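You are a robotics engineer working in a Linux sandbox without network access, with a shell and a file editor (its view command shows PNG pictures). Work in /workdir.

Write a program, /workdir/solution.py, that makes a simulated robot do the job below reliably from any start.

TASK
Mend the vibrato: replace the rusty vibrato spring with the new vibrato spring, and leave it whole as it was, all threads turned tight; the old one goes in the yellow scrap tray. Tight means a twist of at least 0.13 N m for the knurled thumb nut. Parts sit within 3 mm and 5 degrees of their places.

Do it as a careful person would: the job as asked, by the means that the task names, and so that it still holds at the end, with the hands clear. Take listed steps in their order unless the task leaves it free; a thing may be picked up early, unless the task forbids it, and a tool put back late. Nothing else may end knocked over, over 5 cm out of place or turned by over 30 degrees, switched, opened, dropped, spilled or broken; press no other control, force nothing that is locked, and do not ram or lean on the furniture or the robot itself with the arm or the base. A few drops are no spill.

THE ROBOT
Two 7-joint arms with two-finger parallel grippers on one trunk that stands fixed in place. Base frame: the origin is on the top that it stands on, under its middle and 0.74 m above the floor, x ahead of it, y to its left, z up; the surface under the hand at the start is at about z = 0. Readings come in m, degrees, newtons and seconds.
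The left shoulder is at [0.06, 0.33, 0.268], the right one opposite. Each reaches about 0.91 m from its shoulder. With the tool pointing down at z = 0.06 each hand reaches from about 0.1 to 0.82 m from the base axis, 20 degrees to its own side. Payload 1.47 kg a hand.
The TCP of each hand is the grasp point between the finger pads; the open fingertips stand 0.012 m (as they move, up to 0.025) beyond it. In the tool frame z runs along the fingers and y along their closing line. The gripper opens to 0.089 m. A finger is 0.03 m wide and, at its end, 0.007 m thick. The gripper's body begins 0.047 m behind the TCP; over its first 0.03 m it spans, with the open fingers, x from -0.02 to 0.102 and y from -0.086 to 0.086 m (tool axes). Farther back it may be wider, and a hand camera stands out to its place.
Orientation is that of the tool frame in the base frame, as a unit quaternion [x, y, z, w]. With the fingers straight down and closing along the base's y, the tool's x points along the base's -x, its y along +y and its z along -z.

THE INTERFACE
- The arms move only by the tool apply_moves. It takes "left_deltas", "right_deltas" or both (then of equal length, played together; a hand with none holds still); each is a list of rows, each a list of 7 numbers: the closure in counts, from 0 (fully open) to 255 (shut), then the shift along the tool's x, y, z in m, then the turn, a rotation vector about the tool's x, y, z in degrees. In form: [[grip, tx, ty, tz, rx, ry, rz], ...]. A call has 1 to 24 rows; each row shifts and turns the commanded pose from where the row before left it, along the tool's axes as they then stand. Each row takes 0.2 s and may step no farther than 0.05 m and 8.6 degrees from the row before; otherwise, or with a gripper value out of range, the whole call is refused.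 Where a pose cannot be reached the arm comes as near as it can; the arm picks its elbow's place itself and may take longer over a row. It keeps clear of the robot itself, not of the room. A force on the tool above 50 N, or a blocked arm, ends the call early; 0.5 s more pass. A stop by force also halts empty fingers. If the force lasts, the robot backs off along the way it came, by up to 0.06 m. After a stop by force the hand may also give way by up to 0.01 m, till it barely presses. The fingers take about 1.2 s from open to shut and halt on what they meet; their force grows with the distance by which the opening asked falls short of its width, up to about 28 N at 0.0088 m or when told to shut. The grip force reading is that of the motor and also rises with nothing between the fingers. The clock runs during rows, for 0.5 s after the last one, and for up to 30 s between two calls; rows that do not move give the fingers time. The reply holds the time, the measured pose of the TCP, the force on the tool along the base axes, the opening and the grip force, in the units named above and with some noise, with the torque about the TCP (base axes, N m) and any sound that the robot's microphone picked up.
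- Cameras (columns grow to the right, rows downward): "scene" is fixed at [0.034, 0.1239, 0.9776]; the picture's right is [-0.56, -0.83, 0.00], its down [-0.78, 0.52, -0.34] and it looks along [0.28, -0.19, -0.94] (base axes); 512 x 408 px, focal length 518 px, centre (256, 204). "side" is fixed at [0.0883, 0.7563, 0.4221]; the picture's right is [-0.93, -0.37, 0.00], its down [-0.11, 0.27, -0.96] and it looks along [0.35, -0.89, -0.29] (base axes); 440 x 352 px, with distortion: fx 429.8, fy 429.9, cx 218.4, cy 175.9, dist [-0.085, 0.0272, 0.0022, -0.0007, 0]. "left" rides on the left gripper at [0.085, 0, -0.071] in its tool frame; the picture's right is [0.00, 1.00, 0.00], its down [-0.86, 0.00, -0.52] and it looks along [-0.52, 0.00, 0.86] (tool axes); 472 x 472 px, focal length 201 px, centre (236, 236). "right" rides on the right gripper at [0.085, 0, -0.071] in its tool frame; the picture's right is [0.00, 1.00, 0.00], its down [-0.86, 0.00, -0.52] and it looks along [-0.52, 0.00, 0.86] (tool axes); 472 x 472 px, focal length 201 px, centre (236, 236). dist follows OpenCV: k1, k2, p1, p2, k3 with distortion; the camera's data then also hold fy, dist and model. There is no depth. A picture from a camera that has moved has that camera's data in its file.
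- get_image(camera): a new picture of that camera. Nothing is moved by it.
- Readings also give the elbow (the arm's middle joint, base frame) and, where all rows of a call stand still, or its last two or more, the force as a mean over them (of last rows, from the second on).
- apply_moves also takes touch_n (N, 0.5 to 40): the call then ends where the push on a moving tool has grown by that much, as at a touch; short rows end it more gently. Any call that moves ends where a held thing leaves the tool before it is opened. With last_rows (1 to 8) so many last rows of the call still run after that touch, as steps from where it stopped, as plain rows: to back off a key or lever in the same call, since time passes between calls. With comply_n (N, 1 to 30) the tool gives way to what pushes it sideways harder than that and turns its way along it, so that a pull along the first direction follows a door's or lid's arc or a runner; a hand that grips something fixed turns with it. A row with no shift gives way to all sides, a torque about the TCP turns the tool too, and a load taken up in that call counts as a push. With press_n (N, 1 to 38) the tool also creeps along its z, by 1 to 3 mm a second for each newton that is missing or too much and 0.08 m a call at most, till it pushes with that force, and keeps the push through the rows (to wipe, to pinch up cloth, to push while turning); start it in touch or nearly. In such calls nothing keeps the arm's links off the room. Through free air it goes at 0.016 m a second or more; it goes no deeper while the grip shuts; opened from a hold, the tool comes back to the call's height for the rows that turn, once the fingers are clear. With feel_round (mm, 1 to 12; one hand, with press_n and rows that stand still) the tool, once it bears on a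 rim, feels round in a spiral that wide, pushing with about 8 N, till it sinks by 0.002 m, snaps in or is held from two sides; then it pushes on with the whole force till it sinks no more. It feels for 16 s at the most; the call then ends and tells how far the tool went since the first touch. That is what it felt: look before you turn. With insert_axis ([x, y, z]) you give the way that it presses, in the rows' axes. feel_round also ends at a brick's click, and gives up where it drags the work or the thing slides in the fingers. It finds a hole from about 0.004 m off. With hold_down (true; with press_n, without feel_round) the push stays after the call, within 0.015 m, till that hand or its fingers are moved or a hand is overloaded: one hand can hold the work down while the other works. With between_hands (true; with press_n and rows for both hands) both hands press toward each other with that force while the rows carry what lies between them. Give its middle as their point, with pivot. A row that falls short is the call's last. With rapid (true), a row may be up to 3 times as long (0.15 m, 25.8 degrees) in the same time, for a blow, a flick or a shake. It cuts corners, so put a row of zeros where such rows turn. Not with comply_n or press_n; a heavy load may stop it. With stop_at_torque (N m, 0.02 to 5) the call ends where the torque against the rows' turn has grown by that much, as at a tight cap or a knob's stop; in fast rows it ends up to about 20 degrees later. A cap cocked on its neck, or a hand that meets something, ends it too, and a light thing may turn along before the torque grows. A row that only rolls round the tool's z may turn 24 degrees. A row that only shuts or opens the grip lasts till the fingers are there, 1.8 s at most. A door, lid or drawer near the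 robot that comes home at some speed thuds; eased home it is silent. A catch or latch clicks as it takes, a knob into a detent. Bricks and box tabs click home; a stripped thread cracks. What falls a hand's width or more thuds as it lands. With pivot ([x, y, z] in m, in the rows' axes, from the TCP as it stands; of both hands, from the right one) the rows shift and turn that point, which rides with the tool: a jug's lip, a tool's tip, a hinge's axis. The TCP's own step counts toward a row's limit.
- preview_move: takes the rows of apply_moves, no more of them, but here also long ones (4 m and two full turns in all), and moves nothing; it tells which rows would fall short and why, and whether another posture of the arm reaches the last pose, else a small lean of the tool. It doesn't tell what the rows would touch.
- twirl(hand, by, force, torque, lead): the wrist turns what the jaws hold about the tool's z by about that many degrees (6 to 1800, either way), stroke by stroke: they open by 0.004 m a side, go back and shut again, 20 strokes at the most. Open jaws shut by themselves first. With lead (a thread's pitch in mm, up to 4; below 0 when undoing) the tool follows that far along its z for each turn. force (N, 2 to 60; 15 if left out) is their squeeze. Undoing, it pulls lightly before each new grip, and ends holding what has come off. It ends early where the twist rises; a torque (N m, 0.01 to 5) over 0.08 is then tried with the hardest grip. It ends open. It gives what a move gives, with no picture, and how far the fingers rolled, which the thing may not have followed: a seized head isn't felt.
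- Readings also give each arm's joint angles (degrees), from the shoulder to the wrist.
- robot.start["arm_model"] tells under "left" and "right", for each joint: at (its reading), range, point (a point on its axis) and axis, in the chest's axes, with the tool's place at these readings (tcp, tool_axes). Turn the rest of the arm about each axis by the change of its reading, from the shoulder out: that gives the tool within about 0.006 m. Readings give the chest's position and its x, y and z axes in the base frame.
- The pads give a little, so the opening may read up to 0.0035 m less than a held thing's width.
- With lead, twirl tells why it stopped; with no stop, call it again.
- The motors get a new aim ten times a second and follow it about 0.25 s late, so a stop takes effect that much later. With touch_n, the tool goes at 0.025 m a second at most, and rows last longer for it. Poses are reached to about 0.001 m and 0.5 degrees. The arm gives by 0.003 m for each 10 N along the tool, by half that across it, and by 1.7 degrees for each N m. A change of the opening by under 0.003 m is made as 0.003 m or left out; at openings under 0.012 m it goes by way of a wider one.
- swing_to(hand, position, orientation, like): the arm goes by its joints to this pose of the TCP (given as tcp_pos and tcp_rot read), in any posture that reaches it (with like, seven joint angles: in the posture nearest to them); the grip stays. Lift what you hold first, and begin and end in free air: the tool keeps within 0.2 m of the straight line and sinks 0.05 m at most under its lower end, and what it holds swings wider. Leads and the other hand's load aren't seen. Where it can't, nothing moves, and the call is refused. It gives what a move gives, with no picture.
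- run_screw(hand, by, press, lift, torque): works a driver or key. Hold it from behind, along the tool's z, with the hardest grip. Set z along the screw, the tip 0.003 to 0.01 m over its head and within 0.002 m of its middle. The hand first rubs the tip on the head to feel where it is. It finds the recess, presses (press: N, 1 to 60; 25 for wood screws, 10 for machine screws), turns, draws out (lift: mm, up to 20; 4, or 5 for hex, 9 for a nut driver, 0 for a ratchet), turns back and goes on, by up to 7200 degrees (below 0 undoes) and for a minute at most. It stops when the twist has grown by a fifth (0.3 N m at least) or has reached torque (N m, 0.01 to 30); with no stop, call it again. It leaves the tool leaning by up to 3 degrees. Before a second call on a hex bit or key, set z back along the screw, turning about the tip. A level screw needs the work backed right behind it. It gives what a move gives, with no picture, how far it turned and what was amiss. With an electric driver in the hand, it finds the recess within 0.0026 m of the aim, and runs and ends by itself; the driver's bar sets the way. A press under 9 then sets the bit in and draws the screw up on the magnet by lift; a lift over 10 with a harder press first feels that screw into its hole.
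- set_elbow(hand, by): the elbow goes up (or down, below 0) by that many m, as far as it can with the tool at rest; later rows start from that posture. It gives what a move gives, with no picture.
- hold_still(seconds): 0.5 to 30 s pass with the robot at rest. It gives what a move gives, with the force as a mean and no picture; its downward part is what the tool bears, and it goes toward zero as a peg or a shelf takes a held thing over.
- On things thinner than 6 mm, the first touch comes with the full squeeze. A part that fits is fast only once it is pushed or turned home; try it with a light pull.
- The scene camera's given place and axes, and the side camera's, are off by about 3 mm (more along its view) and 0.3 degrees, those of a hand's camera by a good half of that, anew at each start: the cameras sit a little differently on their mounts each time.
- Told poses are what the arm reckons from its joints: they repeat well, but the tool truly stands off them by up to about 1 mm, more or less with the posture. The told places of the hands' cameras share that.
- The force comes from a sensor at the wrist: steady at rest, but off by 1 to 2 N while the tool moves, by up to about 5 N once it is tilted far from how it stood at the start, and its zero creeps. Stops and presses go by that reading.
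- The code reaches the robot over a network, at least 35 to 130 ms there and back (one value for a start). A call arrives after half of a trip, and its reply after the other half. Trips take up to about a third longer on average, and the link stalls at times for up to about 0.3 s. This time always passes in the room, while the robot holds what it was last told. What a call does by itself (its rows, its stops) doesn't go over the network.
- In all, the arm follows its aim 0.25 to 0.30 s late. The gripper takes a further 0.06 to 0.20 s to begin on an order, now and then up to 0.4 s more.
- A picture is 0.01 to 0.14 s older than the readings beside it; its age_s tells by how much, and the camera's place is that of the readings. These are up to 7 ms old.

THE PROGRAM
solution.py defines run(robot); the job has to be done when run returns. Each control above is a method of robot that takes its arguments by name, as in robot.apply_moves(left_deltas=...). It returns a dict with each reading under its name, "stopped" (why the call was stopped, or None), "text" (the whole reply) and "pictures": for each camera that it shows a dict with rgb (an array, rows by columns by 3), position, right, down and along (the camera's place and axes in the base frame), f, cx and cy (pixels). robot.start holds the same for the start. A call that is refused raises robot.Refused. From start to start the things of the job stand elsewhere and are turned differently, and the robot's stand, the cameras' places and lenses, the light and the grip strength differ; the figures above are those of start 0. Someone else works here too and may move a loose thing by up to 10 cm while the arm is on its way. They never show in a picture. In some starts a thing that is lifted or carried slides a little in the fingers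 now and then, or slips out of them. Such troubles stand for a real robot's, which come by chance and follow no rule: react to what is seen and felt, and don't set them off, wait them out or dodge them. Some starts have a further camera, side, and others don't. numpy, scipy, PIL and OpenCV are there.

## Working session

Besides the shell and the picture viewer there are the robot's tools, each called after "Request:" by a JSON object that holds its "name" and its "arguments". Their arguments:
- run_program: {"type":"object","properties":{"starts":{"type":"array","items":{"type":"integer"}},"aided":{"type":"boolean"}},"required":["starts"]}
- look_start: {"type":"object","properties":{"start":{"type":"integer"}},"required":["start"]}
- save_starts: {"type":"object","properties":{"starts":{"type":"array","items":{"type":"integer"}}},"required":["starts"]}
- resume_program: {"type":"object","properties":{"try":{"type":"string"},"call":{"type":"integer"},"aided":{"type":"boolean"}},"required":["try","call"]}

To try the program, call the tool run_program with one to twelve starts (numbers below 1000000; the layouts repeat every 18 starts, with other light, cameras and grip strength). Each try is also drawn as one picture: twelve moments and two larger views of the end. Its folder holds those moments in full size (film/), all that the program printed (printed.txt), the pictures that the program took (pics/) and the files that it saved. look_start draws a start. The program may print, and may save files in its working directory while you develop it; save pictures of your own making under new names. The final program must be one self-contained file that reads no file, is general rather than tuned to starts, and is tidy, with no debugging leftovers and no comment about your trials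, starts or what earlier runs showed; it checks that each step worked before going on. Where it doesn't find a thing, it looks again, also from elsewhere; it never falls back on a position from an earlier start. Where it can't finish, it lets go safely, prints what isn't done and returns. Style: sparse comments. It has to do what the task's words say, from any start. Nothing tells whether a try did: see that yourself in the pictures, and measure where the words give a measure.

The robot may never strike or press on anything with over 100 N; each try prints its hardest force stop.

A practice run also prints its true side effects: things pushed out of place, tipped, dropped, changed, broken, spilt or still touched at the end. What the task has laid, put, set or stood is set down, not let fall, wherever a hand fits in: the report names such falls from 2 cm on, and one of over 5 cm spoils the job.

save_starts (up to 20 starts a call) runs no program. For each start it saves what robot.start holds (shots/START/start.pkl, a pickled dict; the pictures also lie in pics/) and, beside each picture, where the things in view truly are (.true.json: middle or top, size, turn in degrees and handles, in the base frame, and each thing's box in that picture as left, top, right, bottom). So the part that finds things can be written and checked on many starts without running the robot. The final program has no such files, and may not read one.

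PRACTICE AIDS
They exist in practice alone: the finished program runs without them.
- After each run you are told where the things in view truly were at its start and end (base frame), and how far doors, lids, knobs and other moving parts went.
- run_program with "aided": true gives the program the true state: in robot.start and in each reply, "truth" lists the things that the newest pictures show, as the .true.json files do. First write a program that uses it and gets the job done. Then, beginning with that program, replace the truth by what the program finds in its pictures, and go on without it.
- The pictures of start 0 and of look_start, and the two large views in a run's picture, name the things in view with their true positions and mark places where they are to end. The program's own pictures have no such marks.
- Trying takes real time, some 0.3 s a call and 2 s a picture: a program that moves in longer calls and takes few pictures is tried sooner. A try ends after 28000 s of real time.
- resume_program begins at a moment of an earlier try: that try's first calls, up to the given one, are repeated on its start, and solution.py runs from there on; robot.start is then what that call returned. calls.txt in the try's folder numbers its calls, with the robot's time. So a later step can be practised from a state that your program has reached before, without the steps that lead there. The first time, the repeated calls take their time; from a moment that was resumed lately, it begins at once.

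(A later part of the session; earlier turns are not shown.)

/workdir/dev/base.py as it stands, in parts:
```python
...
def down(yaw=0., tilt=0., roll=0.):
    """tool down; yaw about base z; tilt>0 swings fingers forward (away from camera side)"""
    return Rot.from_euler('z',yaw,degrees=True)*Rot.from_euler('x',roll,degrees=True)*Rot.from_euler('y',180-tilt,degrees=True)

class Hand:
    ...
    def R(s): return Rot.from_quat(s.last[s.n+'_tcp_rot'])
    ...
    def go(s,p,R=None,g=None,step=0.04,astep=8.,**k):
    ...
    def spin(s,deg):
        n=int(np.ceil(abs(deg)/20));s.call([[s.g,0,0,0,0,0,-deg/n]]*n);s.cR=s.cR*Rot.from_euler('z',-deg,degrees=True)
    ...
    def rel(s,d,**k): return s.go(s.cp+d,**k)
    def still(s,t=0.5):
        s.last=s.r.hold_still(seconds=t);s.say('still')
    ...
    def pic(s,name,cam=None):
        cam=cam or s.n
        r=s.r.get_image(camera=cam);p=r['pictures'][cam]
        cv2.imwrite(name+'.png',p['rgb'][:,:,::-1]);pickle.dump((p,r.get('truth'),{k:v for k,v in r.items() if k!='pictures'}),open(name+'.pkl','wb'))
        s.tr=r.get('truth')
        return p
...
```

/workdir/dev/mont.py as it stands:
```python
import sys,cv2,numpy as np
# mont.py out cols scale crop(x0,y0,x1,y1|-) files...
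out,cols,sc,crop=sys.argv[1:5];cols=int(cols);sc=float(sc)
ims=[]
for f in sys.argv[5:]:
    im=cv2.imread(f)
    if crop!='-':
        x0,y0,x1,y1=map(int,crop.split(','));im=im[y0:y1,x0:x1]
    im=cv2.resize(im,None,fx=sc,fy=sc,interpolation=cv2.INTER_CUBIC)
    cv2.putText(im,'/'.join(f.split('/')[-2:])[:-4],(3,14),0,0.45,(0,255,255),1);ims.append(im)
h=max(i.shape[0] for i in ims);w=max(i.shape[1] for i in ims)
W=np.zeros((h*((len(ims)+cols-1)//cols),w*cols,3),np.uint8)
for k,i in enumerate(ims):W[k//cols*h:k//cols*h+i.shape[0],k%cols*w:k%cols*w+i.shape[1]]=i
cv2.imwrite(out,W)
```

```bash
cd /workdir; cd $(ls -d runs/* | tail -1); python3 ../../dev/mont.py /workdir/v.png 4 2.3 146,170,326,330 w0.png w1.png w2.png n0.png n1.png t?.png
```

```text
(no output)
```

View /workdir/v.png

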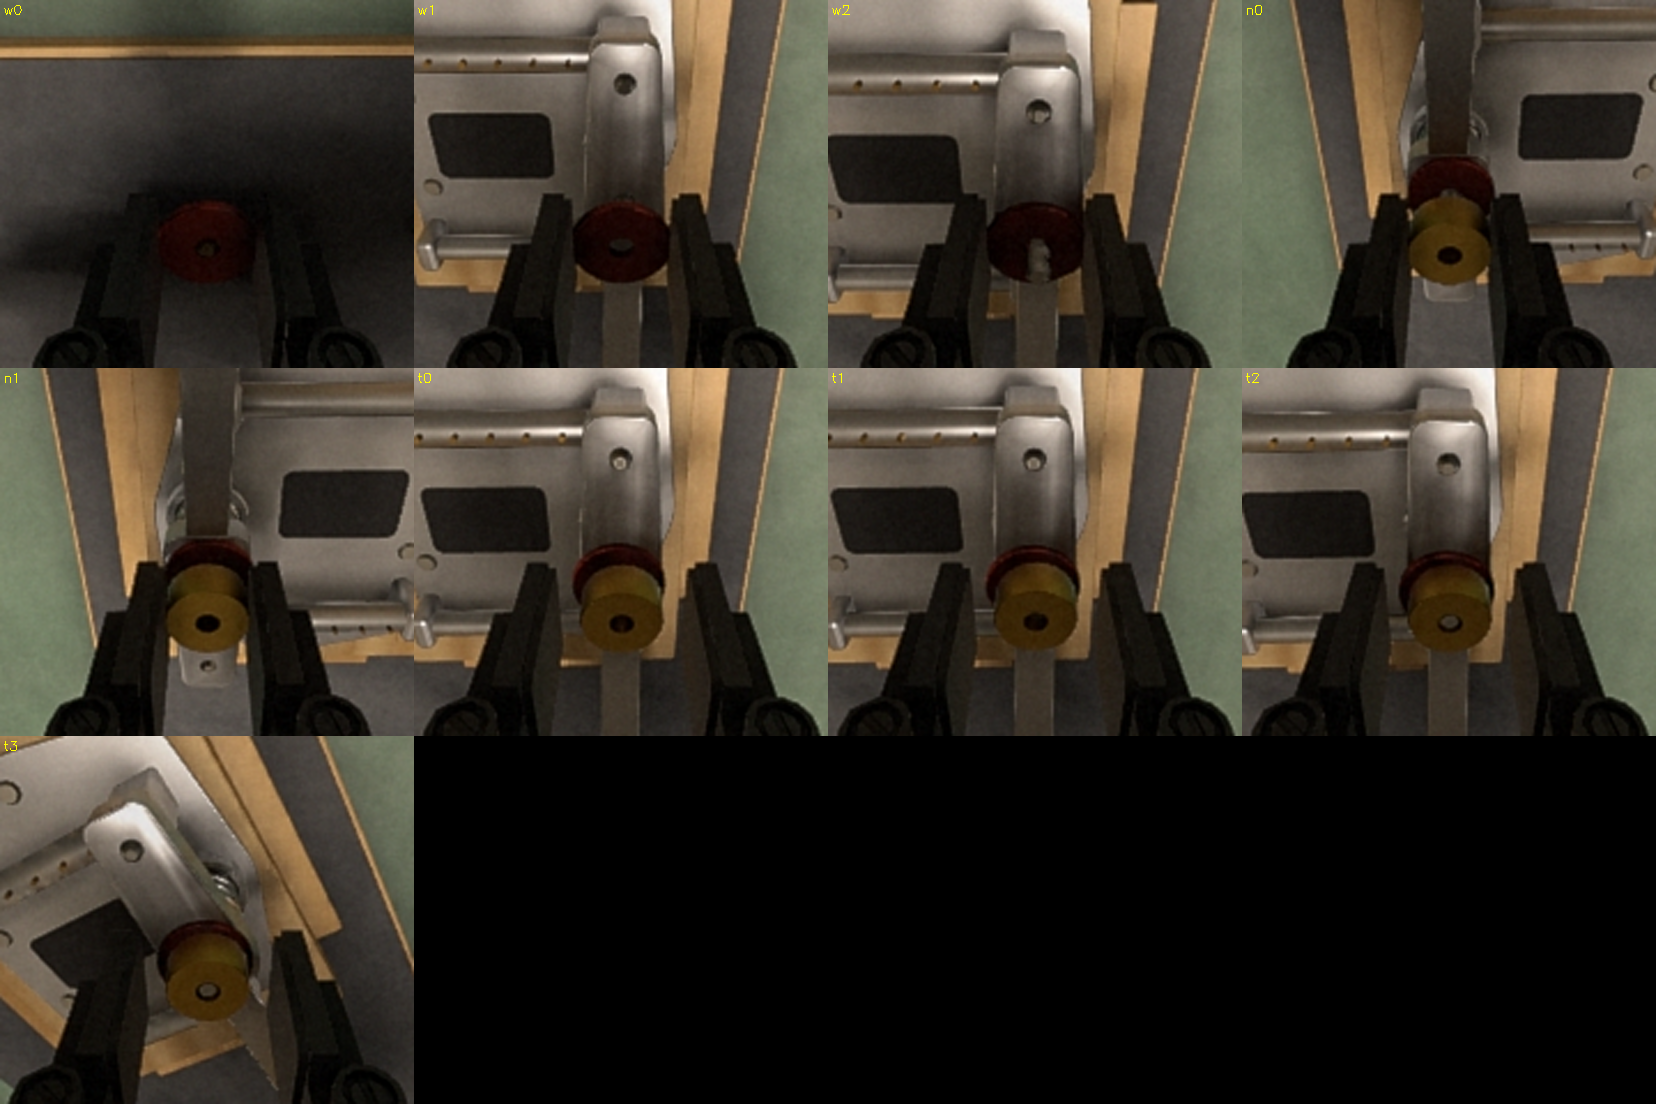

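```bash
cd /workdir; cat > dev/e4.py <<'E'
def run(robot):
    L=Hand(robot,'left');R=Hand(robot,'right')
    T={t['name']:t for t in robot.start['truth']}
    N=np.array(T['knurled thumb nut']['centre']);S=np.array(T['new vibrato spring']['centre'])
    R.go([0.33,-0.3,0.28],down(),g=0)
    L.go([0.27,0.05,0.27],down());L.pic('over')
    def chk(H,t):
        e=H.p-H.cp
        print(t,np.round(e*1000,1),round(np.degrees((H.R.inv()*H.cR).magnitude()),1),H.last[H.n+'_joint angles'],[l for l in H.last['text'].split('\n') if 'short' in l or 'stop' in l])
    L.go(N+[0,0,0.10],down());L.pic('mid');chk(L,'mid')
    L.go(N+[0,0,0.03],down(),g=100);L.still();L.pic('c0');chk(L,'c0')
    for k in (1,2,3):
        L.spin(90);L.still();L.pic('c%d'%k);chk(L,'c')
    L.spin(-180);L.go(N+[0,0.12,0.06]);L.go([N[0],0.3,0.2]);chk(L,'away')
    R.go([0.25,-0.17,0.22],down());R.pic('rover');chk(R,'rover')
    R.go(S+[0,0,0.12],down());R.pic('s0');chk(R,'s0')
    R.go(S+[0,0,0.06],down(),g=100);R.still();R.pic('s1');chk(R,'s1')
    R.spin(90);R.still();R.pic('s2');chk(R,'s2')
    R.rel([0,0,0.1])
E
cat dev/base.py dev/e4.py > solution.py
```

```text
(no output)
```

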